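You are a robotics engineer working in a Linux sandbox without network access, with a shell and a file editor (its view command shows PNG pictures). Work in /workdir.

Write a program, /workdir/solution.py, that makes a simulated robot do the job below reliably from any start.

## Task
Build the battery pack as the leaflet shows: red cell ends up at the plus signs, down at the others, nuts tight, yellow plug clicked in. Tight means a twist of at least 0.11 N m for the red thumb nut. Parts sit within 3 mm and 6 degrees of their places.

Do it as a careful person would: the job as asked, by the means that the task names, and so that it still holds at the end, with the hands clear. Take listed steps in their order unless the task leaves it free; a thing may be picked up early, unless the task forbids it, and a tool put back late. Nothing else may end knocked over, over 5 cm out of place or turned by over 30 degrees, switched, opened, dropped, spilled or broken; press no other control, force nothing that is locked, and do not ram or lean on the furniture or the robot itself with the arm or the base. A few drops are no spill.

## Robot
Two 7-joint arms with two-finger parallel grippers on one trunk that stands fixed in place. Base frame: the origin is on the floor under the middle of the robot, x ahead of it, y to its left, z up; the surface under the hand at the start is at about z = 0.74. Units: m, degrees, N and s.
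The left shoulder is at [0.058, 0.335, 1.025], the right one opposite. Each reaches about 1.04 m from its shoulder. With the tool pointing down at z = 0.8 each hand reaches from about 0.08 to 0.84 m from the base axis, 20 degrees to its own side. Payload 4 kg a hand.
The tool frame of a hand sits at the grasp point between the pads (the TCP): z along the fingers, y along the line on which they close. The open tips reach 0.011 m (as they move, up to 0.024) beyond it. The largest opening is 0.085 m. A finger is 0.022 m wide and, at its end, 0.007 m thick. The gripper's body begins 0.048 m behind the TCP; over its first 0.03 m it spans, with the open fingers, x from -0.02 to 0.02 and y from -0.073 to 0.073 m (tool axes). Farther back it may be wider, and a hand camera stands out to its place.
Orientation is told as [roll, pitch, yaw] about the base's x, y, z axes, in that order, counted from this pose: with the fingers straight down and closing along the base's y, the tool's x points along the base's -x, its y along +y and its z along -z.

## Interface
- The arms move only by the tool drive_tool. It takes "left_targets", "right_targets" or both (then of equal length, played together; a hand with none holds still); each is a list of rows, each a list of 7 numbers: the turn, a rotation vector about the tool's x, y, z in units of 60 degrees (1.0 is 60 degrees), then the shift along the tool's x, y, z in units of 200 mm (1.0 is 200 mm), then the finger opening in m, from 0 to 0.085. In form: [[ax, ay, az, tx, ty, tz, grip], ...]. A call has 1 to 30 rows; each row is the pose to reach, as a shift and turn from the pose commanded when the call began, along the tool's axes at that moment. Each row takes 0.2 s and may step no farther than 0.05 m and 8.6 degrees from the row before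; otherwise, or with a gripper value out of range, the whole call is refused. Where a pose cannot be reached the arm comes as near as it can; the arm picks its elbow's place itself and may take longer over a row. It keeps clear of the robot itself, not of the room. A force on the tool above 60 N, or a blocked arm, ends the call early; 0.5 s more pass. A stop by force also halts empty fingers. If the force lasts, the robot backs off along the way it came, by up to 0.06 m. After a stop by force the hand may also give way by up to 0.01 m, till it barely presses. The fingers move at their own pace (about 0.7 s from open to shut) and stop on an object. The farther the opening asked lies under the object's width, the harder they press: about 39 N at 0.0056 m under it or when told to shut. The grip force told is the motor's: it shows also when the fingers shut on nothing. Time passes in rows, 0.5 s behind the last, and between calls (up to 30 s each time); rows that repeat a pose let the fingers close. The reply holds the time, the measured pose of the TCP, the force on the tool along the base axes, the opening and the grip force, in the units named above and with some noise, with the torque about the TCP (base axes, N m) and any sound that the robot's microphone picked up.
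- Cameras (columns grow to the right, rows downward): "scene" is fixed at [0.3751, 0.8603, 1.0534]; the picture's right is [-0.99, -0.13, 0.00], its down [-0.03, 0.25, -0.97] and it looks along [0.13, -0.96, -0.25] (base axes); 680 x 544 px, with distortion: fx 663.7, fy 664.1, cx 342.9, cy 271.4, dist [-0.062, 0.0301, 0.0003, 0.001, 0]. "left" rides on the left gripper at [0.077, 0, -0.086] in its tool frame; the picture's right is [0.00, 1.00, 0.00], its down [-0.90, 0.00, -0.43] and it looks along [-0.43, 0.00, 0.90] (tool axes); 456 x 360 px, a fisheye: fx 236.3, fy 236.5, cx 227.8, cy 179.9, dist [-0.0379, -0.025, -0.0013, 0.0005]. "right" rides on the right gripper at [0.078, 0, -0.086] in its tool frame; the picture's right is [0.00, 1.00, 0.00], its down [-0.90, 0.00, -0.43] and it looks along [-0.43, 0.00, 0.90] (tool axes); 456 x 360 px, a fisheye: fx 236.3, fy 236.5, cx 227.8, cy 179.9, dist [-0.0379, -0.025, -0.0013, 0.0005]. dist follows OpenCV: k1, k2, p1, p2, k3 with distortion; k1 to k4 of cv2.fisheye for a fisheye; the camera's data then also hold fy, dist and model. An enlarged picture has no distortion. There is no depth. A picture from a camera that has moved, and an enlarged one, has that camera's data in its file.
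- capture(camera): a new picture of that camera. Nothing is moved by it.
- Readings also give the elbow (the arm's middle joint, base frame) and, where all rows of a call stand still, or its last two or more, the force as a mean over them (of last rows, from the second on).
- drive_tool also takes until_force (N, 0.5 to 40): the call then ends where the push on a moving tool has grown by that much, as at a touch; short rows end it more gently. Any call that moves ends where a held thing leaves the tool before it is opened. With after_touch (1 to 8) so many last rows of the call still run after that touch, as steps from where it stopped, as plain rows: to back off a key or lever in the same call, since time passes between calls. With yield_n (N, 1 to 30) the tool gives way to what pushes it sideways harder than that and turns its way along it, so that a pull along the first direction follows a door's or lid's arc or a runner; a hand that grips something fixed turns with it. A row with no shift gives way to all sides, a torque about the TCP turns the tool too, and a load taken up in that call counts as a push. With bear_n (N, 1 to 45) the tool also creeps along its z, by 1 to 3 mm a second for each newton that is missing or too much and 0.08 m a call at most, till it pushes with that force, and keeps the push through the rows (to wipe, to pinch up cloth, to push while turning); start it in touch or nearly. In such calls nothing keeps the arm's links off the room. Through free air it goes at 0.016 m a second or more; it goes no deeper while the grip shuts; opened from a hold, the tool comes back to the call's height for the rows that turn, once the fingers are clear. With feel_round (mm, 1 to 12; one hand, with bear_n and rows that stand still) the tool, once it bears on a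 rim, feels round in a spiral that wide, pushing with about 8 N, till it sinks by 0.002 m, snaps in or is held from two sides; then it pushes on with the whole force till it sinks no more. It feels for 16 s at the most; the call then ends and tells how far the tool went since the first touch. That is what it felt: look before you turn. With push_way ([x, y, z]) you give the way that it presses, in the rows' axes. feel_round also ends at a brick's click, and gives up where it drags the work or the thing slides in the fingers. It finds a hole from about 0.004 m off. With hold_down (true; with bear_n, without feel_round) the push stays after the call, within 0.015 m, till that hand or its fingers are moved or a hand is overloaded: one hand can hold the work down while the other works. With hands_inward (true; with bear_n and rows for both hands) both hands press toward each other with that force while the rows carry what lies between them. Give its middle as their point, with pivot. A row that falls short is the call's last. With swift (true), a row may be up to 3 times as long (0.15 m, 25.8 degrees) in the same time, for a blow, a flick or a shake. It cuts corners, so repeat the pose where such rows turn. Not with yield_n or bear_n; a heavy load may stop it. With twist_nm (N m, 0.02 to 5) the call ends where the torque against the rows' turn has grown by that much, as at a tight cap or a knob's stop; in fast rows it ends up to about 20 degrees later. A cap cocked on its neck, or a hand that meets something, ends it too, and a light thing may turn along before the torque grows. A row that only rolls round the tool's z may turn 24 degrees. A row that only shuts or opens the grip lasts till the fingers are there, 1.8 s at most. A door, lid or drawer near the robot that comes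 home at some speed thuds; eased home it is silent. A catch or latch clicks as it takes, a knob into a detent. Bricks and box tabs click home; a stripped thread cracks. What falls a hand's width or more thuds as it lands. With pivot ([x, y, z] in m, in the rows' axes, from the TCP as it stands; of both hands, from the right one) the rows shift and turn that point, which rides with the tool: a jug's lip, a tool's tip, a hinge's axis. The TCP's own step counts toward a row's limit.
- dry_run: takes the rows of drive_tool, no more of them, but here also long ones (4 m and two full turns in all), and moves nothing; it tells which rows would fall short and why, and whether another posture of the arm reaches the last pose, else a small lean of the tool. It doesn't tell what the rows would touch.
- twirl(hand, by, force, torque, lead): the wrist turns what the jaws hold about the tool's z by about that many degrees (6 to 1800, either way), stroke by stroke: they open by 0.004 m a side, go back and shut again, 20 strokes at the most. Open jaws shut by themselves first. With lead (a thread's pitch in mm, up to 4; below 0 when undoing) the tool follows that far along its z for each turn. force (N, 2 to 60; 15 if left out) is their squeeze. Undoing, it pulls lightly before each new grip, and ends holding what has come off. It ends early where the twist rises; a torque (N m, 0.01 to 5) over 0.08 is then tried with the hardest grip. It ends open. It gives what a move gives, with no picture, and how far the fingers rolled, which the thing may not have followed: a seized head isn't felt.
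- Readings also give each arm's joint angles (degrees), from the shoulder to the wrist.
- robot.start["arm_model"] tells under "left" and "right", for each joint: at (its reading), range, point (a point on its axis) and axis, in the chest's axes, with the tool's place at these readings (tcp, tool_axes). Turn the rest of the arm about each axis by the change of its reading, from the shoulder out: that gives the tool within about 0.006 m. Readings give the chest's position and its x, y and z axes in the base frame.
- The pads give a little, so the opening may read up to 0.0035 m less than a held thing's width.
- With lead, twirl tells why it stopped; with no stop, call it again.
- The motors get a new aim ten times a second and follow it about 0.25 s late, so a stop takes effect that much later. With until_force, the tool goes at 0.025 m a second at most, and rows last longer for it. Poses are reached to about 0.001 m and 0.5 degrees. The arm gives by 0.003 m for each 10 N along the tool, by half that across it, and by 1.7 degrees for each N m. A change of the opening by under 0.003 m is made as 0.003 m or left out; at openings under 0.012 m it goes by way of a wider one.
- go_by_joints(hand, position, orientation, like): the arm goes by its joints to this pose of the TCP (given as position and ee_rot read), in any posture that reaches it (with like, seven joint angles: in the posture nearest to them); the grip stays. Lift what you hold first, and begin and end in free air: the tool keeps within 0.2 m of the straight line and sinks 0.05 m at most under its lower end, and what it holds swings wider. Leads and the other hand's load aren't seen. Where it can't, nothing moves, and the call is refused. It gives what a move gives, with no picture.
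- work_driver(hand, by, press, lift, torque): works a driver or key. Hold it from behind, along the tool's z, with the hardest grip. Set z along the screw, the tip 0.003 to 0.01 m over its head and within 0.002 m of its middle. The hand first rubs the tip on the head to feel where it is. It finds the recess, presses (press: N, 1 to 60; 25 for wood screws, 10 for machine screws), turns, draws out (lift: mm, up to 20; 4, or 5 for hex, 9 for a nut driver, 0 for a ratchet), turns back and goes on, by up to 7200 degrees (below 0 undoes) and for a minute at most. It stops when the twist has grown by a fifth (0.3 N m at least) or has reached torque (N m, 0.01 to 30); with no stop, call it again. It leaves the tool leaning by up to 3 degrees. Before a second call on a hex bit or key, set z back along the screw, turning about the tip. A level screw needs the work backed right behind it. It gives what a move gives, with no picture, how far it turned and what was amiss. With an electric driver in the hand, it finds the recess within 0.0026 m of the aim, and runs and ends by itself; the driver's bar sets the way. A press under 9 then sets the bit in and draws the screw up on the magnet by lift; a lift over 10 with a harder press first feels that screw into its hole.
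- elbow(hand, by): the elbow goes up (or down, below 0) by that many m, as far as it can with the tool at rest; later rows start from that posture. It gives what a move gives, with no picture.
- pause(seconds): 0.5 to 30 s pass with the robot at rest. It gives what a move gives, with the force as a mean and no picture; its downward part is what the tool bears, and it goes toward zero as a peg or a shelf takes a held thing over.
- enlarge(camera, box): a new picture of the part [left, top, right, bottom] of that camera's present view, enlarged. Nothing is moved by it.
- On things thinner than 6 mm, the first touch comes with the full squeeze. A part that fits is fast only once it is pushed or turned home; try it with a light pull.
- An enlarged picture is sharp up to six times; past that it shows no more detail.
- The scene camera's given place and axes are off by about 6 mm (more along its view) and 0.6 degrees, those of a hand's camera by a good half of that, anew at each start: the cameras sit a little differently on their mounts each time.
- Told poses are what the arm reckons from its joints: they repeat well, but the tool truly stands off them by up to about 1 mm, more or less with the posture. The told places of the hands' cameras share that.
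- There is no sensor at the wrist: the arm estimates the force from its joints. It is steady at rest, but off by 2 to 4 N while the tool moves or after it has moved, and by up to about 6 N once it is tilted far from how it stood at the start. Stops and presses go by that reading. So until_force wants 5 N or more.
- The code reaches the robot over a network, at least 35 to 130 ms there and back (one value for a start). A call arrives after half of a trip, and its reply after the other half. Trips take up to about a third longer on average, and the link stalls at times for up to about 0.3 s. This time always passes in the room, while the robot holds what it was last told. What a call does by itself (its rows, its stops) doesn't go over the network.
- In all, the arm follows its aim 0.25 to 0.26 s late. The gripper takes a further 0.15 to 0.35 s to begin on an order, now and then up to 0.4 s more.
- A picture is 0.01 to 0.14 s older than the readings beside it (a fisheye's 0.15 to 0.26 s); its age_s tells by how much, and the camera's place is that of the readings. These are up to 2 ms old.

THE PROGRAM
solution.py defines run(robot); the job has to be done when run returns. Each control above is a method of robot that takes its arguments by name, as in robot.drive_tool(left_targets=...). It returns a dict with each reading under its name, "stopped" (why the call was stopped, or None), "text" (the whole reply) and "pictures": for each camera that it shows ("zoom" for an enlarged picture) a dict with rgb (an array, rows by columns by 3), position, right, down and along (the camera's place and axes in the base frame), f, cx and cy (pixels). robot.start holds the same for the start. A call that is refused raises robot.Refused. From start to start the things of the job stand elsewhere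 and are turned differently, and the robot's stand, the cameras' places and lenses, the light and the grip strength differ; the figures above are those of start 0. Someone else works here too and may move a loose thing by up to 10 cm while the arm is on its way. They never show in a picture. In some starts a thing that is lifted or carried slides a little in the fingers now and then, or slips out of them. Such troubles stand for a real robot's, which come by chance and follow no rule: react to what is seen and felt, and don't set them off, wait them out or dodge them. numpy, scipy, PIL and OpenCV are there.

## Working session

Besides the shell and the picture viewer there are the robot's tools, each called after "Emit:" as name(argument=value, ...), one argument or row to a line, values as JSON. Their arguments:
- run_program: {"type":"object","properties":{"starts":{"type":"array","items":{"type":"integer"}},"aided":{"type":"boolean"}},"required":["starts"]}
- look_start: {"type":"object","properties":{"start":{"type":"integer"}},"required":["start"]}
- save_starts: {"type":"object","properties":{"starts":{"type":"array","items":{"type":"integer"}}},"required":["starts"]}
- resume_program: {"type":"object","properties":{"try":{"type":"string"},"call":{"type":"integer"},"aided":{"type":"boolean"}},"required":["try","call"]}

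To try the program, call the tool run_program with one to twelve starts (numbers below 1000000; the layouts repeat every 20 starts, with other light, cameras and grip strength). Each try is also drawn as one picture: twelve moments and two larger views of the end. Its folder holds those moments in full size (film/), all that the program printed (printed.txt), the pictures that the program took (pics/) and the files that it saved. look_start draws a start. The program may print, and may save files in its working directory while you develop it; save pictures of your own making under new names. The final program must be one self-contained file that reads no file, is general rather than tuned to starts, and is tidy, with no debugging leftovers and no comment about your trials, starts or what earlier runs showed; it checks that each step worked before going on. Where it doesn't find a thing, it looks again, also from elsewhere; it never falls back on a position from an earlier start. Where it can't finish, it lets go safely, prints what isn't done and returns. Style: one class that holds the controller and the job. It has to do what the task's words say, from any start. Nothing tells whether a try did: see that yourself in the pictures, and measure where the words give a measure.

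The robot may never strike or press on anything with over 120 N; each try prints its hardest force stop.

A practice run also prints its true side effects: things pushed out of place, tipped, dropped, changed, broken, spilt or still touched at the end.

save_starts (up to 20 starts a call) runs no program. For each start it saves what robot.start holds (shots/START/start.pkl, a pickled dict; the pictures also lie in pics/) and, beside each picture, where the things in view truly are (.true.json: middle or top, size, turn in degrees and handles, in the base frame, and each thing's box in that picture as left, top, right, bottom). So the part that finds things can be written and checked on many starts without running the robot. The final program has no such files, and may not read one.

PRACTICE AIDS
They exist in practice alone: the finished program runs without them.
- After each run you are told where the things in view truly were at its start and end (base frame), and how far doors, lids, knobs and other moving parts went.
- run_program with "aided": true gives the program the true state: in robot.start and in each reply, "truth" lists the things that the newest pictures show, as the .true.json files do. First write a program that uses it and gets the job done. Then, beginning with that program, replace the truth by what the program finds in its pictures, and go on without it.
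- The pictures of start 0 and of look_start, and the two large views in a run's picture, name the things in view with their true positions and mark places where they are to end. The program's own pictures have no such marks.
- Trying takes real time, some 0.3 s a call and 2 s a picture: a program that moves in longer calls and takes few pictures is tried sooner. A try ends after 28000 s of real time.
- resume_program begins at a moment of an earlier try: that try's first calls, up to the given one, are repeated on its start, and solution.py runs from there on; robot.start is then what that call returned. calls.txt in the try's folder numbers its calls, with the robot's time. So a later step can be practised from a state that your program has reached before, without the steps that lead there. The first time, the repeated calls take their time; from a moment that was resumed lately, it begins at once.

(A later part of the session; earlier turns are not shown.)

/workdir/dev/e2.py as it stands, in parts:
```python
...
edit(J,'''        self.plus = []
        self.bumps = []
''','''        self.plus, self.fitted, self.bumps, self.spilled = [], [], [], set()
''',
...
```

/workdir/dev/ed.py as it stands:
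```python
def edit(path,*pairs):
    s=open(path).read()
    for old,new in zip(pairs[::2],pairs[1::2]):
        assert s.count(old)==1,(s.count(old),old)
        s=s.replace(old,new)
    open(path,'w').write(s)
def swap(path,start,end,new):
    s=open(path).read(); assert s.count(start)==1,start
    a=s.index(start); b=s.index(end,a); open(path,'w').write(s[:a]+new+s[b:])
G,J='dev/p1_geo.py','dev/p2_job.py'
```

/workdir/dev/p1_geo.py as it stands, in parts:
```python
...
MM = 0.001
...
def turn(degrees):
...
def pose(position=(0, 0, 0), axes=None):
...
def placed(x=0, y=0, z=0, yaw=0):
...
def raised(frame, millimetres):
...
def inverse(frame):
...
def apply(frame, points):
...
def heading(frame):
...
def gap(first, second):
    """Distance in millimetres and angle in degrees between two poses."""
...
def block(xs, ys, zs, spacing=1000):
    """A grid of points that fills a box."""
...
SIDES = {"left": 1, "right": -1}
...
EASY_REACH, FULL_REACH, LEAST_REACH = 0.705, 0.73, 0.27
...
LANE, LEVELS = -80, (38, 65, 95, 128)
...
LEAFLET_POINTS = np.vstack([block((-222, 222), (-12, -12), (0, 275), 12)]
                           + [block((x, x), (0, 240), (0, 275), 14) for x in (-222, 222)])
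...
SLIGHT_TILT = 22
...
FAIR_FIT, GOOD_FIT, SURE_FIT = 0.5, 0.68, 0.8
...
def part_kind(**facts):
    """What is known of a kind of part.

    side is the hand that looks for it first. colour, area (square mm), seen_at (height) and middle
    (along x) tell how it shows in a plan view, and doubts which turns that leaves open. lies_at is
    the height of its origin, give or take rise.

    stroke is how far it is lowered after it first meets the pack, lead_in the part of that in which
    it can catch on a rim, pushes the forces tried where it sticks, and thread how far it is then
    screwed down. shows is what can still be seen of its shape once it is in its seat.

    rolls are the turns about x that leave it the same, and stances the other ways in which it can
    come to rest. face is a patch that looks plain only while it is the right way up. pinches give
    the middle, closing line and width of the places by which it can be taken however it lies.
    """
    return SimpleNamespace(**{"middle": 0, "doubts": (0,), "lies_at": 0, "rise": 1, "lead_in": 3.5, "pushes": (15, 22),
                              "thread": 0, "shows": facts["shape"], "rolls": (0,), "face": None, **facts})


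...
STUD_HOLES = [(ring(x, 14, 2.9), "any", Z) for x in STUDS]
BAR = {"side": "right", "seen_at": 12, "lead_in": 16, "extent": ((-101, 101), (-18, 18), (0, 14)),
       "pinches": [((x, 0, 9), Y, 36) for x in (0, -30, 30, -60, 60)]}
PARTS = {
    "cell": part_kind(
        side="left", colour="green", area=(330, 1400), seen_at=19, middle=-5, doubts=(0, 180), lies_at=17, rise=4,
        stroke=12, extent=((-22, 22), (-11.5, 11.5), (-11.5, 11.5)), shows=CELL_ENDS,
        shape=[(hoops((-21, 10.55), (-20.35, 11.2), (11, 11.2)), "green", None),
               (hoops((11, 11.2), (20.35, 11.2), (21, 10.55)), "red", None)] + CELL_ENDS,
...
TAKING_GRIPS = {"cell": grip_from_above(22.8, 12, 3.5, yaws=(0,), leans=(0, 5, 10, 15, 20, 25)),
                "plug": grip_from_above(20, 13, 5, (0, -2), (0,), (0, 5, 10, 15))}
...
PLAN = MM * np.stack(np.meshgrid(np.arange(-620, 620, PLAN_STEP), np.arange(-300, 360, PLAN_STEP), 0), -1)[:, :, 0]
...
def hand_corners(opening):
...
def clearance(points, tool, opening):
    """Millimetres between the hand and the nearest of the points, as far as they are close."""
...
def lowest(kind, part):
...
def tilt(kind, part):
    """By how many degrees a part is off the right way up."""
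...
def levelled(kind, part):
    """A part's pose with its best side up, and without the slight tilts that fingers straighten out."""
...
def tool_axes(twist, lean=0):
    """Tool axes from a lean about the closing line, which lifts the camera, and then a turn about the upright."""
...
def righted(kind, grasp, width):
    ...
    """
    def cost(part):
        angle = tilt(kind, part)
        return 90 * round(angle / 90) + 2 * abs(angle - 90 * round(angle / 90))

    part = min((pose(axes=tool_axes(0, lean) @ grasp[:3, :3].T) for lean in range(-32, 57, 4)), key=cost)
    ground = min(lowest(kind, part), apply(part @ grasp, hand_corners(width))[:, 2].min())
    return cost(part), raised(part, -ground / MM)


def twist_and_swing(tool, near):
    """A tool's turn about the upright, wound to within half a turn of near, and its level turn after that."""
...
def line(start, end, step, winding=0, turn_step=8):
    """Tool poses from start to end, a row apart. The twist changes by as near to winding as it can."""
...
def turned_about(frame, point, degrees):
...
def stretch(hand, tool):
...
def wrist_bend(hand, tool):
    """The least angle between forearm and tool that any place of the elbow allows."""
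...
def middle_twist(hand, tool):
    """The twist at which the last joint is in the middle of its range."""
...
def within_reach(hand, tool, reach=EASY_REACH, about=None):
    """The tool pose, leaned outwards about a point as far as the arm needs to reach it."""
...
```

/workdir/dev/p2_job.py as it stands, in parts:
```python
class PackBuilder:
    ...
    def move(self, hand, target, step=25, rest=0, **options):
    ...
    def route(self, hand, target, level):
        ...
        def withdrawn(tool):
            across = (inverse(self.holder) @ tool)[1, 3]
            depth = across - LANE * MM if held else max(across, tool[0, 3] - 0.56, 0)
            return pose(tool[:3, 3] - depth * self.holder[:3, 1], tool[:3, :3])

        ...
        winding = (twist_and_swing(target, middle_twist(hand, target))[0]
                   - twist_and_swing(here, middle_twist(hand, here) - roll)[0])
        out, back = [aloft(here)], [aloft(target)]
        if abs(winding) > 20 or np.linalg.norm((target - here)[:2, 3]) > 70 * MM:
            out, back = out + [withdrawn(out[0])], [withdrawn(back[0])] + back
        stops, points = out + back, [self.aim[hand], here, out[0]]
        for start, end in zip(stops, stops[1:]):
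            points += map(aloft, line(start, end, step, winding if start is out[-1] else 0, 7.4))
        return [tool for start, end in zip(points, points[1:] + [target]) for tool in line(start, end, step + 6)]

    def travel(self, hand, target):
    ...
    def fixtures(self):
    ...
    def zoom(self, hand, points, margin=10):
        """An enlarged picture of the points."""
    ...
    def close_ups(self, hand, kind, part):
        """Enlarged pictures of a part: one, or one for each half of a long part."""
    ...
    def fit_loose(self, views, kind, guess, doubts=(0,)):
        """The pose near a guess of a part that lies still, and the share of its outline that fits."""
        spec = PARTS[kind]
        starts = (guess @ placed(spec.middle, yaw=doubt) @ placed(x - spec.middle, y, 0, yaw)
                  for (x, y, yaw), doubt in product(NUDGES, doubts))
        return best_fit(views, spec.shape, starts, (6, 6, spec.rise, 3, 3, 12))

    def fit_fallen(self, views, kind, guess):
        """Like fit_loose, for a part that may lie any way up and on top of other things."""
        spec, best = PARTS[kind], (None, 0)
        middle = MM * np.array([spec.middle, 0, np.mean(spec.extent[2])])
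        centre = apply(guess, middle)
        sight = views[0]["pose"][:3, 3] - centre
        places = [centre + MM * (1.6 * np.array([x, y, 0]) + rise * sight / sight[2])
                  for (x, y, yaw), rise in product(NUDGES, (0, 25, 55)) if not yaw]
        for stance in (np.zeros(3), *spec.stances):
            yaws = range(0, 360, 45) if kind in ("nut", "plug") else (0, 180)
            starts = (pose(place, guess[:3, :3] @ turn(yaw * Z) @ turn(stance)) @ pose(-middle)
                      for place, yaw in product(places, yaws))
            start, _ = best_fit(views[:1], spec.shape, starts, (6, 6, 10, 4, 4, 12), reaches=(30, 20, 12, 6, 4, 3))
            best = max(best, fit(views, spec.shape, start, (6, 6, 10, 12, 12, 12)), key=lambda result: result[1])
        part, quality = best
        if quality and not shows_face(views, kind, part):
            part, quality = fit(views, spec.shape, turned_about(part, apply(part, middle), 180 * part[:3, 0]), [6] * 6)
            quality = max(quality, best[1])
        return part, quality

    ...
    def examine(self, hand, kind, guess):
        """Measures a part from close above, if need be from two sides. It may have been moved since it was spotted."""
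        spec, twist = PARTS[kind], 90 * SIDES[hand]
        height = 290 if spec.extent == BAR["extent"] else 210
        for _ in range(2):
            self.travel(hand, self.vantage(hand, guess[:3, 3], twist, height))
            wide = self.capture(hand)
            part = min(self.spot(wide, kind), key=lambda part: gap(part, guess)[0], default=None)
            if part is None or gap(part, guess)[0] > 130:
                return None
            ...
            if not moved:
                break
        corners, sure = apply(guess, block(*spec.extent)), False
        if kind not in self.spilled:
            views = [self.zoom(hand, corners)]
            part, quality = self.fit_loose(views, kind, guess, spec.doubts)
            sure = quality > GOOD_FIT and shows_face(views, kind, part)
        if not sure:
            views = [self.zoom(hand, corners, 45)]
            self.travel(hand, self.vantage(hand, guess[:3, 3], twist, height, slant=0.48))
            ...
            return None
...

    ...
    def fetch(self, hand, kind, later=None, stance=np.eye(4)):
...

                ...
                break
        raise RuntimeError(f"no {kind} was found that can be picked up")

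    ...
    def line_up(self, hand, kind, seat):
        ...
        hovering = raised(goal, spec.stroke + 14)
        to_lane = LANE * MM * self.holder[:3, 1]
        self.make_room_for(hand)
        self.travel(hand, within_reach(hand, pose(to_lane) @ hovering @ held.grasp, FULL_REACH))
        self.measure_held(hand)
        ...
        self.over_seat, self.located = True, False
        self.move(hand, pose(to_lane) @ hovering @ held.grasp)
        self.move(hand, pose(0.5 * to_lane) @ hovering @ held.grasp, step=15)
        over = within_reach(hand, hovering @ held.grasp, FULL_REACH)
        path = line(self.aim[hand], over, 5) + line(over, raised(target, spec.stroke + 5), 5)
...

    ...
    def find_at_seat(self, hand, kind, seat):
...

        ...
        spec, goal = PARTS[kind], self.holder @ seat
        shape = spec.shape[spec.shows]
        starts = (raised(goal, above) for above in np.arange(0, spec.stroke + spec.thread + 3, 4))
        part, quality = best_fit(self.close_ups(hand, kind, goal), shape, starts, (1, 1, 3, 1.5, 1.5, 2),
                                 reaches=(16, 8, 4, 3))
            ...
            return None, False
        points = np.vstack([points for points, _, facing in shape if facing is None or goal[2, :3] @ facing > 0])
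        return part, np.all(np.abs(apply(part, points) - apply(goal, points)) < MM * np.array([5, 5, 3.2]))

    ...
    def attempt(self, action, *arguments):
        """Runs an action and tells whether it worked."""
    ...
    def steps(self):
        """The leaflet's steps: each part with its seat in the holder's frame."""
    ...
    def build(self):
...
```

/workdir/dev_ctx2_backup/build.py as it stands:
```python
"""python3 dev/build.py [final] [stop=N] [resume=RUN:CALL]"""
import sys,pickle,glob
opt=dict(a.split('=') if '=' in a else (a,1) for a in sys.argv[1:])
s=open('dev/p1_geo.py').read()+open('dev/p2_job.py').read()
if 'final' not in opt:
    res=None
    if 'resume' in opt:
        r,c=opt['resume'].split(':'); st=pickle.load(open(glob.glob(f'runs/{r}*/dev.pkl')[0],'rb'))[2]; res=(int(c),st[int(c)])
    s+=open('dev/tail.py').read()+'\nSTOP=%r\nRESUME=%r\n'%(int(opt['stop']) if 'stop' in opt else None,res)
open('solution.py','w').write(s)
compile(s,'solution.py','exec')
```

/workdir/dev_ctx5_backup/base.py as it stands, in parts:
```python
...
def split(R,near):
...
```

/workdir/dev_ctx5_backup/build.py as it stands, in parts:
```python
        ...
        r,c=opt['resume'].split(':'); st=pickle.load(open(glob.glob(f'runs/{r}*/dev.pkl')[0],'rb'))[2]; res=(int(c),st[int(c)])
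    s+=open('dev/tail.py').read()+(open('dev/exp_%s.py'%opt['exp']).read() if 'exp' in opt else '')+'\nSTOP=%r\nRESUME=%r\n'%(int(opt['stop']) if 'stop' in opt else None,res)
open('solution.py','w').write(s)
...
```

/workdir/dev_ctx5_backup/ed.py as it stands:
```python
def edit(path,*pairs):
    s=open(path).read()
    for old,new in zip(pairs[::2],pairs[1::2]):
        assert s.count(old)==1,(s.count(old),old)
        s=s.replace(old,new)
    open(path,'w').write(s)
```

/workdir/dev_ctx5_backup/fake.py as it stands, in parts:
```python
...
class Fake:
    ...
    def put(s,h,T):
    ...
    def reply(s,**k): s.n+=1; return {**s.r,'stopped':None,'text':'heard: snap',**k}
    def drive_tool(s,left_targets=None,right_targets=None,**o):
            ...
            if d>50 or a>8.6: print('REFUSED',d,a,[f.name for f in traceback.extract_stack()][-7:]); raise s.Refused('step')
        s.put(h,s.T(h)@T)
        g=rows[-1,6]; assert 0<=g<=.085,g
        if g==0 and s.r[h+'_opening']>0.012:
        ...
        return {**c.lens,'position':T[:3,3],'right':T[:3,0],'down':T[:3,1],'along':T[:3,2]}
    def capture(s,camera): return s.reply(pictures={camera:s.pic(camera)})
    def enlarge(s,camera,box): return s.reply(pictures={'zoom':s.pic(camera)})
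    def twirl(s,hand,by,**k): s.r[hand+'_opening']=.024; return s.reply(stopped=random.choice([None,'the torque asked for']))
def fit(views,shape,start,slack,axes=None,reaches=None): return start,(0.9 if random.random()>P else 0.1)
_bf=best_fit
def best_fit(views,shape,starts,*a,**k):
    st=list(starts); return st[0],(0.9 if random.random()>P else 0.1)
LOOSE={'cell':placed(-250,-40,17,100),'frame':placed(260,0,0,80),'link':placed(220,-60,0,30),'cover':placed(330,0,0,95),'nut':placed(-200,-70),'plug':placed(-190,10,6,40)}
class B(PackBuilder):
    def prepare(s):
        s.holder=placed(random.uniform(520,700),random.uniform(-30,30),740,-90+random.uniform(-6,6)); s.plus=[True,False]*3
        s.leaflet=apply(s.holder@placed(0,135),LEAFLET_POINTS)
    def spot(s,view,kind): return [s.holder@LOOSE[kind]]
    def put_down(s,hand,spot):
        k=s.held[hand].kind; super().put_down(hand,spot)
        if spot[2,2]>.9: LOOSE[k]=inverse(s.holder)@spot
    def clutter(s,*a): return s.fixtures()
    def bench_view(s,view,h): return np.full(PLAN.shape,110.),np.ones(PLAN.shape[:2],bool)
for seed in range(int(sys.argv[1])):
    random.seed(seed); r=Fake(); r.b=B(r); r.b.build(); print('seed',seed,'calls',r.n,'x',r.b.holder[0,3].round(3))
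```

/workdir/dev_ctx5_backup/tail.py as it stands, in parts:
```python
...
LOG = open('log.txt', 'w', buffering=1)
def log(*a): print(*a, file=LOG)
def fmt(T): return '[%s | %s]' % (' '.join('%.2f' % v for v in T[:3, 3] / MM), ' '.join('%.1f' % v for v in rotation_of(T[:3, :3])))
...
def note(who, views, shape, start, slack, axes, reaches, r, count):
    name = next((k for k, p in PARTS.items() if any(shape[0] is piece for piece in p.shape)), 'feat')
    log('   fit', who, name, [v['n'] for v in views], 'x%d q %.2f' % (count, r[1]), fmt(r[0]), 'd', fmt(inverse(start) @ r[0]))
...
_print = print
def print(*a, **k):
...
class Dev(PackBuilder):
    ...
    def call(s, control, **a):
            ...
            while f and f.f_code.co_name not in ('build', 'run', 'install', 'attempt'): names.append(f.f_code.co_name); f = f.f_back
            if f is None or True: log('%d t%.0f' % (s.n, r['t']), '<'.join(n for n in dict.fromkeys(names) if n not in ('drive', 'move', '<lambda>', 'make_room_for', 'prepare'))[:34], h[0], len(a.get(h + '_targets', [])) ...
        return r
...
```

```bash
cd /workdir && cat > dev/e3.py <<'EOF'
import sys; sys.path.insert(0,'dev')
from ed import *
edit(J,'''        return [tool for start, end in zip(points, points[1:] + [target]) for tool in line(start, end, step + 6)]
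''','''        legs = [(start, end) for start, end in zip(points, points[1:] + [target]) if max(gap(start, end)) > 0.1]
        return [tool for start, end in legs for tool in line(start, end, step + 6)]
''',
'(6, 6, spec.rise, 3, 3, 12)','(6, 6, spec.rise, 3, 3, 3)',
'(6, 6, 10, 4, 4, 12)','(6, 6, 10, 3, 3, 3)',
'(6, 6, 10, 12, 12, 12)','[6] * 6',
'''        corners, sure = apply(guess, block(*spec.extent)), False
        if kind not in self.spilled:
            views = [self.zoom(hand, corners)]
            part, quality = self.fit_loose(views, kind, guess, spec.doubts)
            sure = quality > GOOD_FIT and shows_face(views, kind, part)
        if not sure:
''','''        corners = apply(guess, block(*spec.extent))
        views = [self.zoom(hand, corners)]
        part, quality = self.fit_loose(views, kind, guess, spec.doubts)
        if quality < (SURE_FIT if kind in self.spilled else GOOD_FIT) or not shows_face(views, kind, part):
''')
EOF
python3 dev/e3.py; python3 - <<'EOF'
s=open('/workdir/dev/fake.py').read()
a=s.index('def fit(views'); 
s=s[:a].replace("    def capture(s,","    def pause(s,seconds): return s.reply()\n    def capture(s,").replace("        s.put(h,s.T(h)@T)\n","""        T0=s.T(h); tw=twist_and_swing(T0,middle_twist(h,T0)-SIDES[h]*s.r[h+'_joint angles'][6])[0]
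        for r in rows:
            U=T0@pose(r[3:6]*.2,turn(r[:3]*60)); tw=twist_and_swing(U,tw)[0]; j7=SIDES[h]*(middle_twist(h,U)-tw); s.rows+=1
            c=clearance(s.b.fixtures(),U,max(r[6],s.r[h+'_opening'] if r[6]==0 else 0)/MM) if s.b.plus else 9
            if stretch(h,U)>0.7335 or stretch(h,U)<0.245 or abs(j7)>172 or wrist_bend(h,U)>112 or c<-1:
                print('LIMIT',h,round(stretch(h,U),3),round(j7),round(wrist_bend(h,U)),round(c,1),[f.name for f in traceback.extract_stack()][-7:-3]); break
        s.r[h+'_joint angles']=[0]*6+[j7]
        s.put(h,s.T(h)@T)
""").replace("s.n=0;","s.n=s.rows=0;")+'''def fit(views,shape,start,slack,axes=None,reaches=None): return start,(0.9 if random.random()>P else 0.1)
def best_fit(views,shape,starts,*a,**k):
    st=list(starts); return st[0],(0.9 if random.random()>P else 0.1)
def shows_face(*a): return True
def R(*v): return pose(axes=turn(v))
def lying(kind,x,y,z,yaw,rot=(0,0,0)):
    T=placed(x,y,0,yaw)@R(*rot); return raised(T,z-lowest(kind,T)/MM)
class B(PackBuilder):
    def prepare(s):
        s.holder=placed(random.uniform(440,713),random.uniform(-90,60),740,-90+random.uniform(-6,6)); s.plus=[True,False]*3
        s.leaflet=apply(s.holder@placed(0,135),LEAFLET_POINTS)
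        s.loose={'cell':placed(-250,-70,17,100),'frame':placed(260,0,0,80),'link':placed(220,-60,0,30),'cover':placed(330,0,0,95),'nut':placed(-200,-70),'plug':placed(-190,10,6,40)}
    def spot(s,view,kind): return [s.holder@s.loose[kind]]
    def put_down(s,hand,spot):
        h=s.held[hand]; k=h.kind; super().put_down(hand,spot); T=inverse(s.holder)@spot; a=tilt(k,T)
        z=levelled(k,T)[:3,2] if a>SLIGHT_TILT else T[:3,2]; ax=np.cross(z,Z); ax/=np.linalg.norm(ax)+1e-9
        new=0 if a<45 else 180 if a>150 else (118 if k=='link' else 90)
        if a>SLIGHT_TILT: T=turned_about(T,T[:3,3],(a-new)*ax)
        else: T=pose(T[:3,3],turn(heading(T)*Z))
        s.loose[k]=raised(T,-lowest(k,T)/MM); print('   put',k,hand[0],'w',h.width,'tilt %.0f gap %.1f'%(a,(lowest(k,spot)-s.holder[2,3])/MM),(T[:2,3]/MM).round(),end=';')
    def clutter(s,*a): return s.fixtures()
    def bench_view(s,view,h): return np.full(PLAN.shape,110.),np.ones(PLAN.shape[:2],bool)
import time
if sys.argv[1]=='odd':
    for case in [('cell',0,-80,0,0,(0,90,0)),('cell',-39,0,10,0,(0,90,0)),('cell',-53,5,22,-56),('cell',0,-30,6,0),('cell',0,-49,0,0),('cell',0,60,0,20),('cell',11,-47,0,70,(0,-15,0)),
        ('nut',0,-80,0,0,(180,0,0)),('nut',-38,-49,0,0,(180,0,0)),('nut',-40,-27,6,0),('nut',-290,-70,0,39,(90,0,0)),('nut',0,-47,0,0,(90,0,0)),('nut',0,-47,0,90,(90,0,0)),('nut',50,0,72,0),
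        ('link',99,-58,0,31,(180,0,0)),('link',69,-31,6,172,(118,0,0)),('link',0,-80,0,90,(118,0,0)),('link',67,-34,6,160),('link',0,-30,6,0),('link',30,5,58,40),
        ('plug',116,-121,0,0,(90,0,0)),('plug',116,-60,0,90,(90,0,0)),('plug',116,-35,6,0),('plug',100,-80,0,0,(0,-90,0)),('cover',0,-57,0,0),('frame',0,-42,6,0)]:
        random.seed(len(str(case))); r=Fake(); b=r.b=B(r); b.prepare(); k=case[0]; b.loose[k]=lying(*case); t=time.process_time()
        for kind,seat in b.steps():
            if kind==k: break
            b.pack=np.vstack([b.pack, apply(seat, block(*PARTS[kind].extent, 6))])
        print(case,'x%.2f'%b.holder[0,3],end=''); ok=b.attempt(b.fetch,PARTS[k].side,k); print(' ->',ok,'%.0fs'%(time.process_time()-t))
else:
  for seed in range(int(sys.argv[1])):
    random.seed(seed); r=Fake(); r.b=B(r); r.b.build(); print('seed',seed,'calls',r.n,'rows',r.rows,'x',r.b.holder[0,3].round(3),'cpu %.0f'%time.process_time())
'''
open('/workdir/dev/fake.py','w').write(s)
EOF
python3 dev/fake.py odd; python3 dev/fake.py 6 0 | uniq -c | cut -c1-200
```

```text
('cell', 0, -80, 0, 0, (0, 90, 0)) x0.58   put cell r w 22.8 tilt 3 gap 1.5 [  0. -75.]; -> True 1s
('cell', -39, 0, 10, 0, (0, 90, 0)) x0.59   put cell l w 22.8 tilt 3 gap 1.5 [  0. -75.]; -> True 1s
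('cell', -53, 5, 22, -56) x0.54   put cell l w 43 tilt 0 gap 0.0 [ -0. -75.]; -> True 0s
('cell', 0, -30, 6, 0) x0.70   put cell l w 43 tilt 0 gap 0.2 [  0. -75.]; -> True 0s
('cell', 0, -49, 0, 0) x0.70 -> True 0s
('cell', 0, 60, 0, 20) x0.70   put cell r w 43 tilt 0 gap 0.0 [  0. -75.]; -> True 0s
('cell', 11, -47, 0, 70, (0, -15, 0)) x0.63 -> True 0s
('nut', 0, -80, 0, 0, (180, 0, 0)) x0.58   put nut l w 16 tilt 93 gap 4.2 [  0. -75.];   put nut l w 16 tilt 9 gap 8.2 [  0. -75.]; -> True 2s
('nut', -38, -49, 0, 0, (180, 0, 0)) x0.53   put nut l w 16 tilt 93 gap 4.2 [  0. -75.];   put nut l w 16 tilt 9 gap 8.2 [  0. -75.]; -> True 2s
('nut', -40, -27, 6, 0) x0.69   put nut l w 16 tilt 0 gap 0.0 [ -0. -75.]; -> True 1s
('nut', -290, -70, 0, 39, (90, 0, 0)) x0.63   put nut l w 16 tilt 9 gap 8.2 [  0. -75.]; -> True 0s
('nut', 0, -47, 0, 0, (90, 0, 0)) x0.60   put nut l w 16 tilt 3 gap 4.9 [  0. -75.]; -> True 1s
('nut', 0, -47, 0, 90, (90, 0, 0)) x0.58   put nut l w 13 tilt 90 gap 4.2 [  0. -75.];   put nut l w 16 tilt 34 gap 3.2 [  0. -75.]; -> True 2s
('nut', 50, 0, 72, 0) x0.49 -> True 0s
('link', 99, -58, 0, 31, (180, 0, 0)) x0.63   put link r w 47 tilt 93 gap 2.9 [  0. -95.];   put link r w 47 tilt 31 gap 5.0 [  0. -95.]; -> True 1s
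('link', 69, -31, 6, 172, (118, 0, 0)) x0.61LIMIT left 0.491 -66 -2 -1.7 ['relay', 'pick', 'close_on', 'move']
LIMIT left 0.492 -66 -3 -1.7 ['pick', 'close_on', 'settle', 'move']
LIMIT left 0.493 -66 -3 -1.7 ['relay', 'pick', 'close_on', 'move']
LIMIT left 0.494 -66 -4 -1.3 ['fetch', 'relay', 'pick', 'move']
   put link l w 47 tilt 117 gap 0.0 [  0. -95.];   put link r w 47 tilt 31 gap 5.0 [  0. -95.]; -> True 1s
('link', 0, -80, 0, 90, (118, 0, 0)) x0.53   put link r w 47 tilt 31 gap 5.0 [  0. -95.]; -> True 1s
('link', 67, -34, 6, 160) x0.54   put link l w 28 tilt 0 gap 0.0 [ -0. -75.]; -> True 1s
('link', 0, -30, 6, 0) x0.70   put link l w 28 tilt 0 gap 0.0 [  0. -75.]; -> True 1s
('link', 30, 5, 58, 40) x0.69 -> True 0s
('plug', 116, -121, 0, 0, (90, 0, 0)) x0.63   put plug l w 39 tilt 3 gap 7.2 [  0. -75.]; -> True 1s
('plug', 116, -60, 0, 90, (90, 0, 0)) x0.63   put plug r w 12 tilt 90 gap 0.0 [  0. -75.];   put plug l w 39 tilt 3 gap 7.2 [  0. -75.]; -> True 1s
('plug', 116, -35, 6, 0) x0.63   put plug r w 20 tilt 0 gap 0.0 [  0. -75.]; -> True 1s
('plug', 100, -80, 0, 0, (0, -90, 0)) x0.63   put plug l w 20 tilt 3 gap 7.3 [  0. -75.]; -> True 1s
('cover', 0, -57, 0, 0) x0.69Trouble: no cover was found that can be picked up.
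 -> False 2s
('frame', 0, -42, 6, 0) x0.69Trouble: no frame was found that can be picked up.
 -> False 1sTraceback (most recent call last):
  File "/workdir/dev/fake.py", line 80, in <module>
    random.seed(seed); r=Fake(); r.b=B(r); r.b.build(); print('seed',seed,'calls',r.n,'rows',r.rows,'x',r.b.holder[0,3].round(3),'cpu %.0f'%time.process_time())
                                           ~~~~~~~~~^^
  File "<string>", line 1462, in build
  File "<string>", line 1432, in complete
  File "<string>", line 1423, in attempt
  File "<string>", line 1406, in install
  File "<string>", line 1347, in find_at_seat
TypeError: list indices must be integers or slices, not list
```

```bash
cd /workdir && cat > dev/e3.py <<'EOF'
import sys; sys.path.insert(0,'dev')
from ed import *
edit(J,'''        shape = spec.shape[spec.shows]
''','',
'self.close_ups(hand, kind, goal), shape, starts','self.close_ups(hand, kind, goal), spec.shows, starts',
'''        points = np.vstack([points for points, _, facing in shape if facing is None or goal[2, :3] @ facing > 0])
''','''        points = np.vstack([points for points, _, facing in spec.shows if facing is None or goal[2, :3] @ facing > 0])
''',
'across - LANE * MM if held','across - PARTS[held.kind].lane * MM if held',
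'''        to_lane = LANE * MM * self.holder[:3, 1]
''','''        in_lane, close_by = (pose(y * MM * self.holder[:3, 1]) @ hovering for y in (spec.lane, -42))
''',
'''within_reach(hand, pose(to_lane) @ hovering @ held.grasp, FULL_REACH)''','''within_reach(hand, in_lane @ held.grasp, FULL_REACH)''',
'''        self.move(hand, pose(to_lane) @ hovering @ held.grasp)
        self.move(hand, pose(0.5 * to_lane) @ hovering @ held.grasp, step=15)
''','''        self.move(hand, close_by @ held.grasp, step=15)
''')
edit(G,'''    def cost(part):
        angle = tilt(kind, part)
        return 90 * round(angle / 90) + 2 * abs(angle - 90 * round(angle / 90))

    part = min((pose(axes=tool_axes(0, lean) @ grasp[:3, :3].T) for lean in range(-32, 57, 4)), key=cost)
    ground = min(lowest(kind, part), apply(part @ grasp, hand_corners(width))[:, 2].min())
    return cost(part), raised(part, -ground / MM)
''','''    options = []
    for lean in range(-32, 57, 4):
        part = pose(axes=tool_axes(0, lean) @ grasp[:3, :3].T)
        part = raised(part, -lowest(kind, part) / MM)
        fall = max(-apply(part @ grasp, hand_corners(width))[:, 2].min() / MM, 0)
        angle = tilt(kind, part)
        rests_at = 90 * round(angle / 90)
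        options.append((rests_at + 2 * abs(angle - rests_at) + 3 * fall, raised(part, fall)))
    return min(options, key=lambda option: option[0])
''',
'''"thread": 0, "shows": facts["shape"], "rolls": (0,), "face": None, **facts})''','''"lane": LANE, "thread": 0, "shows": facts["shape"], "rolls": (0,), "face": None, **facts})''',
'''"seen_at": 12, "lead_in": 16,''','''"seen_at": 12, "lane": -105, "lead_in": 16,''',
'''    the height of its origin, give or take rise.
''','''    the height of its origin, give or take rise. lane is where it is carried.
''')
edit('dev/tail.py',"piece for piece in p.shape))","piece for piece in p.shape + p.shows))",
"'drive', 'move', '<lambda>'","'call', 'drive', 'move', '<lambda>'")
EOF
python3 dev/e3.py; python3 dev/fake.py 8 0 | uniq -c | cut -c1-200;  python3 dev/fake.py 5 0.1 | grep -v Trouble | uniq -c | cut -c1-200
```

```text
      1    put nut l w 16 tilt 0 gap 0.0 [  0. -75.];The pack is built.
      1 seed 0 calls 473 rows 2994 x 0.671 cpu 6
      1 The pack is built.
      1 seed 1 calls 446 rows 2458 x 0.477 cpu 11
      1    put nut l w 16 tilt 0 gap 0.0 [  0. -75.];The pack is built.
      1 seed 2 calls 470 rows 3066 x 0.701 cpu 17
      1 The pack is built.
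      1 seed 3 calls 450 rows 2482 x 0.505 cpu 21
      1 The pack is built.
      1 seed 4 calls 445 rows 2478 x 0.504 cpu 25
      1 The pack is built.
      1 seed 5 calls 446 rows 2605 x 0.61 cpu 30
      1    put nut l w 16 tilt 0 gap 0.0 [  0. -75.];The pack is built.
      1 seed 6 calls 477 rows 2918 x 0.657 cpu 36
      1 The pack is built.
      1 seed 7 calls 447 rows 2530 x 0.528 cpu 40
      1 The pack is built.
      1 seed 0 calls 774 rows 4982 x 0.671 cpu 10
      1 Not fitted: cell, cell, cell, frame, link, link, link, cover, nut, nut, plug.
      1    put cell l w 22.8 tilt 0 gap 0.0 [ 60. -75.];seed 1 calls 309 rows 2026 x 0.477 cpu 13
      1 Not fitted: cell, cell, cell, frame, link, link, link, cover, nut, nut, plug.
      1 seed 2 calls 222 rows 1609 x 0.701 cpu 16
      1 LIMIT left 0.518 33 43 -4.0 ['fetch', 'pick', 'close_on', 'move']
      1 LIMIT right 0.396 52 10 -3.0 ['fetch', 'pick', 'close_on', 'move']
      1 LIMIT right 0.396 52 10 -3.0 ['pick', 'close_on', 'settle', 'move']
      1 LIMIT right 0.396 52 10 -4.0 ['fetch', 'pick', 'close_on', 'move']
      1 The pack is built.
      1 seed 3 calls 728 rows 3836 x 0.505 cpu 24
      1 The pack is built.
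      1 seed 4 calls 550 rows 2938 x 0.504 cpu 29
```

```bash
cd /workdir && cat > dev/e3.py <<'EOF'
import sys; sys.path.insert(0,'dev')
from ed import *
edit(J,'''        raise RuntimeError(f"no {kind} was found that can be picked up")''','''        self.bumps = []
        raise RuntimeError(f"no {kind} was found that can be picked up")''')
EOF
python3 dev/e3.py; cat > dev/qs.py <<'EOF'
import glob,re,sys,collections,numpy as np
D=collections.defaultdict(list)
for d in sorted(glob.glob('runs/%s_*'%sys.argv[1])):
    for l in open(d+'/log.txt'):
        m=re.match(r'\s+fit (\w+) (\w+) \[(\d+).*?\] x\d+ q ([\d.]+)',l)
        if m: D[m[1],m[2]].append((float(m[4]),d.split('start')[1]+':'+m[3]))
for k,v in sorted(D.items()):
    v=sorted(v); print(*k,len(v),'med %.2f'%v[len(v)//2][0],*['%s=%.2f'%(b,a) for a,b in v[:4] if a<0.75])
EOF
python3 dev/qs.py 012
cat > dev/exp_drop.py <<'EOF'

# forced drops (practice only) + truth log
import random
NAMES = {'cell': 'green cell', 'frame': 'grey cell frame', 'link': 'copper link', 'cover': 'blue pack cover', 'nut': 'red thumb nut', 'plug': 'yellow arming plug'}
P_DROP, GO_ON = {'cell': .6, 'frame': .8, 'link': .8, 'cover': .8, 'nut': 1, 'plug': 1}, True
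Dev0 = Dev
class Dev(Dev0):
    fuse = None; kind = None; known = set()
    def complete(s, kind, seat):
        s.kind = kind; s.fuse = None
        if random.random() < P_DROP[kind]:
            s.which = random.choice(['left', 'right']) if kind in TAKING_GRIPS else None
            s.fuse = random.uniform(20, 135) if s.which == 'right' else random.uniform(50, 430)
        ok = super().complete(kind, seat); s.fuse = None
        if not ok: log('FAILED', kind); s.attempt(s.recover, True)
        return ok or (GO_ON and kind != 'cell')
    def tell(s, r):
        for t in r.get('truth') or []:
            key = (t['name'], *[round(c * 200) for c in t['centre']], round(t.get('tilt', 0) / 8))
            if key not in s.known and t['name'] == NAMES.get(s.kind) and not any(s.held.values()):
                log('   TRUE', t['name'], (apply(inverse(s.holder), t['centre']) / MM).round(), 'yaw', round(t['yaw'] - heading(s.holder)), 'tilt', t.get('tilt'), t.get('foot_top_z'))
            s.known.add(key)
    def call(s, control, **a):
        h = 'left' if 'left_targets' in a else 'right'
        if control == 'drive_tool' and 'bear_n' not in a and s.held[h] and s.fuse is not None and s.which in (None, h) and not all(s.held.values()):
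            rows = a[h + '_targets']; inv = inverse(s.held[h].grasp)
            at = lambda r: inverse(s.holder) @ s.aim[h] @ pose(np.array(r[3:6]) * .2, turn(np.array(r[:3]) * 60)) @ inv
            P = np.array([at(r)[:3, 3] for r in [[0] * 7] + rows]) / MM; way = np.cumsum(np.linalg.norm(np.diff(P, axis=0), axis=1))
            if s.fuse < way[-1]:
                k = max(int(np.searchsorted(way, s.fuse)) - 1, 0); s.fuse = None; rows = [list(r) for r in (rows + [rows[-1]] * 4)[:min(k + 4, 30)]]
                for r in rows[k:]: r[6] = (s.held[h].width + 6) * MM
                log('DROP', s.held[h].kind, h, fmt(at(rows[min(k + 1, 29)])))
                super().call(control, **{h + '_targets': rows})
                r = super().call(control, **{h + '_targets': [[0] * 7] * 6}); held = s.held[h]; s.held[h] = None
                s.tell(super().call('capture', camera='scene')); s.views[s.n] = {'gains': 1, 'hands': []}; s.held[h] = held
                return {**r, 'stopped': 'dropped'}
            s.fuse -= way[-1]
        r = super().call(control, **a); s.tell(r)
        return r
ATTEMPTS = 4
_loud = print
def print(*a, **k):
    if 'file' in k or not a[0].startswith('Trouble'): return _loud(*a, **k)
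    _print('PRINT', *a, file=LOG)
EOF
python3 dev/build.py stop=1
```

```text
examine cell 99 med 0.95 209:223=0.51 209:237=0.51 216:257=0.62 202:294=0.70
examine cover 20 med 0.99 211:647=0.25 211:630=0.33 209:495=0.42 201:523=0.59
examine frame 24 med 0.87 216:384=0.26 216:377=0.42 211:402=0.49 211:419=0.49
examine link 66 med 1.00 202:454=0.32 202:437=0.37 202:471=0.38 201:401=0.40
examine nut 53 med 0.74 209:611=0.12 209:605=0.22 209:608=0.23 209:602=0.25
examine plug 23 med 0.93 208:626=0.44 208:645=0.54 201:609=0.67
fetch_upright cell 62 med 0.81 214:244=0.55 209:204=0.68 201:82=0.69
fetch_upright plug 12 med 0.94
find_at_seat cell 59 med 1.00 204:215=0.00 204:217=0.00 204:219=0.00 204:81=0.00
find_at_seat cover 15 med 0.10 201:501=0.05 201:498=0.06 202:502=0.06 202:505=0.06
find_at_seat frame 18 med 0.87 216:439=0.50 216:418=0.53 216:448=0.61 216:427=0.64
find_at_seat link 53 med 0.81 209:422=0.00 209:424=0.00 209:426=0.00 211:458=0.04
find_at_seat nut 31 med 0.68 204:671=0.50 207:536=0.50 214:555=0.50 204:722=0.51
find_at_seat plug 6 med 0.65 209:684=0.63 201:662=0.64 211:748=0.64 204:812=0.65
locate feat 140 med 0.88 216:815=0.00 216:831=0.00 216:833=0.00 216:829=0.10
measure_held cell 122 med 0.80 204:117=0.46 214:183=0.68 204:65=0.69 201:79=0.70
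measure_held cover 12 med 0.99
measure_held frame 10 med 0.91 216:409=0.73
measure_held link 31 med 0.97
measure_held nut 13 med 0.98
measure_held plug 18 med 0.88 211:739=0.73
pick cell 99 med 0.83 209:228=0.53 216:303=0.64 204:111=0.66 207:150=0.68
pick cover 17 med 0.99 201:525=0.44 201:515=0.45
pick frame 19 med 0.91 217:346=0.37 211:411=0.52 211:428=0.55
pick link 58 med 0.97 204:551=0.26 203:493=0.71 203:505=0.71
pick nut 45 med 0.85 211:663=0.00 207:576=0.35 207:585=0.36 203:587=0.68
pick plug 22 med 0.92 203:637=0.70 203:614=0.72 203:623=0.73
```

Emit:
run_program(
  starts=[205,209],
  aided=true,
)

```text
start 205: the program ran to its end; ended at 185 s after 103 calls; force stops 0; side effects: none; picture: runs/013_start205/film.png
truly, at the start (base frame, m): green cell middle [0.44, 0.346, 0.759], turned -89.0 degrees; green cell middle [0.44, 0.304, 0.759], turned -89.0 degrees; green cell middle [0.441, 0.262, 0.759], turned -89.0 degrees; green cell middle [0.442, 0.22, 0.759], turned -89.0 degrees; green cell middle [0.443, 0.178, 0.759], turned -89.0 degrees; green cell middle [0.444, 0.136, 0.759], turned -89.0 degrees; grey cell frame middle [0.455, -0.281, 0.747], turned -77.0 degrees; copper link middle [0.458, -0.021, 0.748], turned -110.0 degrees; copper link middle [0.518, -0.435, 0.748], turned 37.0 degrees; copper link middle [0.679, -0.359, 0.748], turned 13.0 degrees; blue pack cover middle [0.563, -0.28, 0.747], turned -76.0 degrees; red thumb nut middle [0.661, 0.273, 0.746], turned 114.0 degrees; red thumb nut middle [0.513, 0.223, 0.746], turned 130.0 degrees; yellow arming plug middle [0.74, 0.19, 0.746], turned -38.0 degrees; cell board middle [0.442, 0.241, 0.745], turned -89.0 degrees; plug rest middle [0.581, 0.223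, 0.746], turned -88.0 degrees
truly, at the end (base frame, m): green cell middle [0.44, 0.346, 0.759], turned -89.0 degrees; green cell middle [0.44, 0.304, 0.759], turned -89.0 degrees; green cell middle [0.441, 0.262, 0.759], turned -89.0 degrees; green cell middle [0.442, 0.22, 0.759], turned -89.0 degrees; green cell middle [0.443, 0.178, 0.759], turned -89.0 degrees; green cell middle [0.576, 0.077, 0.771], turned 41.0 degrees; grey cell frame middle [0.455, -0.281, 0.747], turned -77.0 degrees; copper link middle [0.458, -0.021, 0.748], turned -110.0 degrees; copper link middle [0.518, -0.435, 0.748], turned 37.0 degrees; copper link middle [0.679, -0.359, 0.748], turned 13.0 degrees; blue pack cover middle [0.563, -0.28, 0.747], turned -76.0 degrees; red thumb nut middle [0.661, 0.273, 0.746], turned 114.0 degrees; red thumb nut middle [0.513, 0.223, 0.746], turned 130.0 degrees; yellow arming plug middle [0.74, 0.19, 0.746], turned -38.0 degrees; cell board middle [0.442, 0.241, 0.745], turned -89.0 degrees; plug rest middle [0.581, 0.223, 0.746], turned -88.0 degrees
Trouble: the cell slipped out of the left hand.
The pack is built.

start 209: the program ran to its end; ended at 174 s after 87 calls; force stops 0; side effects: none; picture: runs/013_start209/film.png
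truly, at the start (base frame, m): green cell middle [0.616, 0.32, 0.759], turned -94.0 degrees; green cell middle [0.614, 0.278, 0.759], turned -94.0 degrees; green cell middle [0.611, 0.236, 0.759], turned -94.0 degrees; green cell middle [0.608, 0.194, 0.759], turned -94.0 degrees; green cell middle [0.606, 0.152, 0.759], turned -94.0 degrees; green cell middle [0.603, 0.111, 0.759], turned -94.0 degrees; grey cell frame middle [0.529, -0.321, 0.747], turned -97.0 degrees; copper link middle [0.754, -0.235, 0.748], turned -133.0 degrees; copper link middle [0.548, -0.179, 0.748], turned 67.0 degrees; copper link middle [0.739, -0.325, 0.748], turned -139.0 degrees; blue pack cover middle [0.662, -0.302, 0.747], turned -102.0 degrees; red thumb nut middle [0.824, 0.341, 0.746], turned 122.0 degrees; red thumb nut middle [0.71, 0.244, 0.746], turned 119.0 degrees; yellow arming plug middle [0.803, 0.136, 0.746], turned -37.0 degrees; cell board middle [0.61, 0.215, 0.745], turned -94.0 degrees; cell holder middle [0.713, -0.046, 0.784], turned -97.0 degrees
truly, at the end (base frame, m): green cell middle [0.616, 0.32, 0.759], turned -94.0 degrees; green cell middle [0.614, 0.278, 0.759], turned -94.0 degrees; green cell middle [0.611, 0.236, 0.759], turned -94.0 degrees; green cell middle [0.608, 0.195, 0.759], turned -94.0 degrees; green cell middle [0.606, 0.153, 0.759], turned -94.0 degrees; green cell middle [0.723, 0.03, 0.771], turned 172.0 degrees; grey cell frame middle [0.529, -0.321, 0.747], turned -97.0 degrees; copper link middle [0.754, -0.235, 0.748], turned -133.0 degrees; copper link middle [0.548, -0.179, 0.748], turned 67.0 degrees; copper link middle [0.739, -0.325, 0.748], turned -139.0 degrees; blue pack cover middle [0.662, -0.302, 0.747], turned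 -102.0 degrees; red thumb nut middle [0.824, 0.341, 0.746], turned 122.0 degrees; red thumb nut middle [0.71, 0.244, 0.746], turned 119.0 degrees; yellow arming plug middle [0.803, 0.136, 0.746], turned -37.0 degrees; damper middle [0.416, -0.766, 0.8], turned -97.0 degrees; cell board middle [0.61, 0.216, 0.745], turned -94.0 degrees
The pack is built.
```

```bash
cd /workdir && ls && wc -l dev/*.py
```

```text
dev
dev_ctx2_backup
dev_ctx4_backup
dev_ctx5_backup
pics
runs
shots
solution.py
start0
    30 dev/b_plug.py
    35 dev/b_rest.py
    50 dev/base.py
    11 dev/build.py
    32 dev/bundle.py
    39 dev/dv.py
    13 dev/dv2.py
    72 dev/e1.py
   537 dev/e2.py
     4 dev/e3.py
    10 dev/ed.py
    44 dev/exp_drop.py
    15 dev/exp_plug.py
    80 dev/fake.py
    59 dev/geo.py
    15 dev/geo2.py
    12 dev/mont.py
   636 dev/p1_geo.py
   838 dev/p2_job.py
     8 dev/qs.py
     8 dev/refit.py
    16 dev/t1.py
    27 dev/t2.py
    44 dev/t3.py
    27 dev/t4.py
    20 dev/t5.py
    14 dev/t6.py
    18 dev/t7.py
    15 dev/t8.py
    10 dev/t9.py
    87 dev/tail.py
    16 dev/truth.py
   111 dev/vis0.py
  2953 total
```

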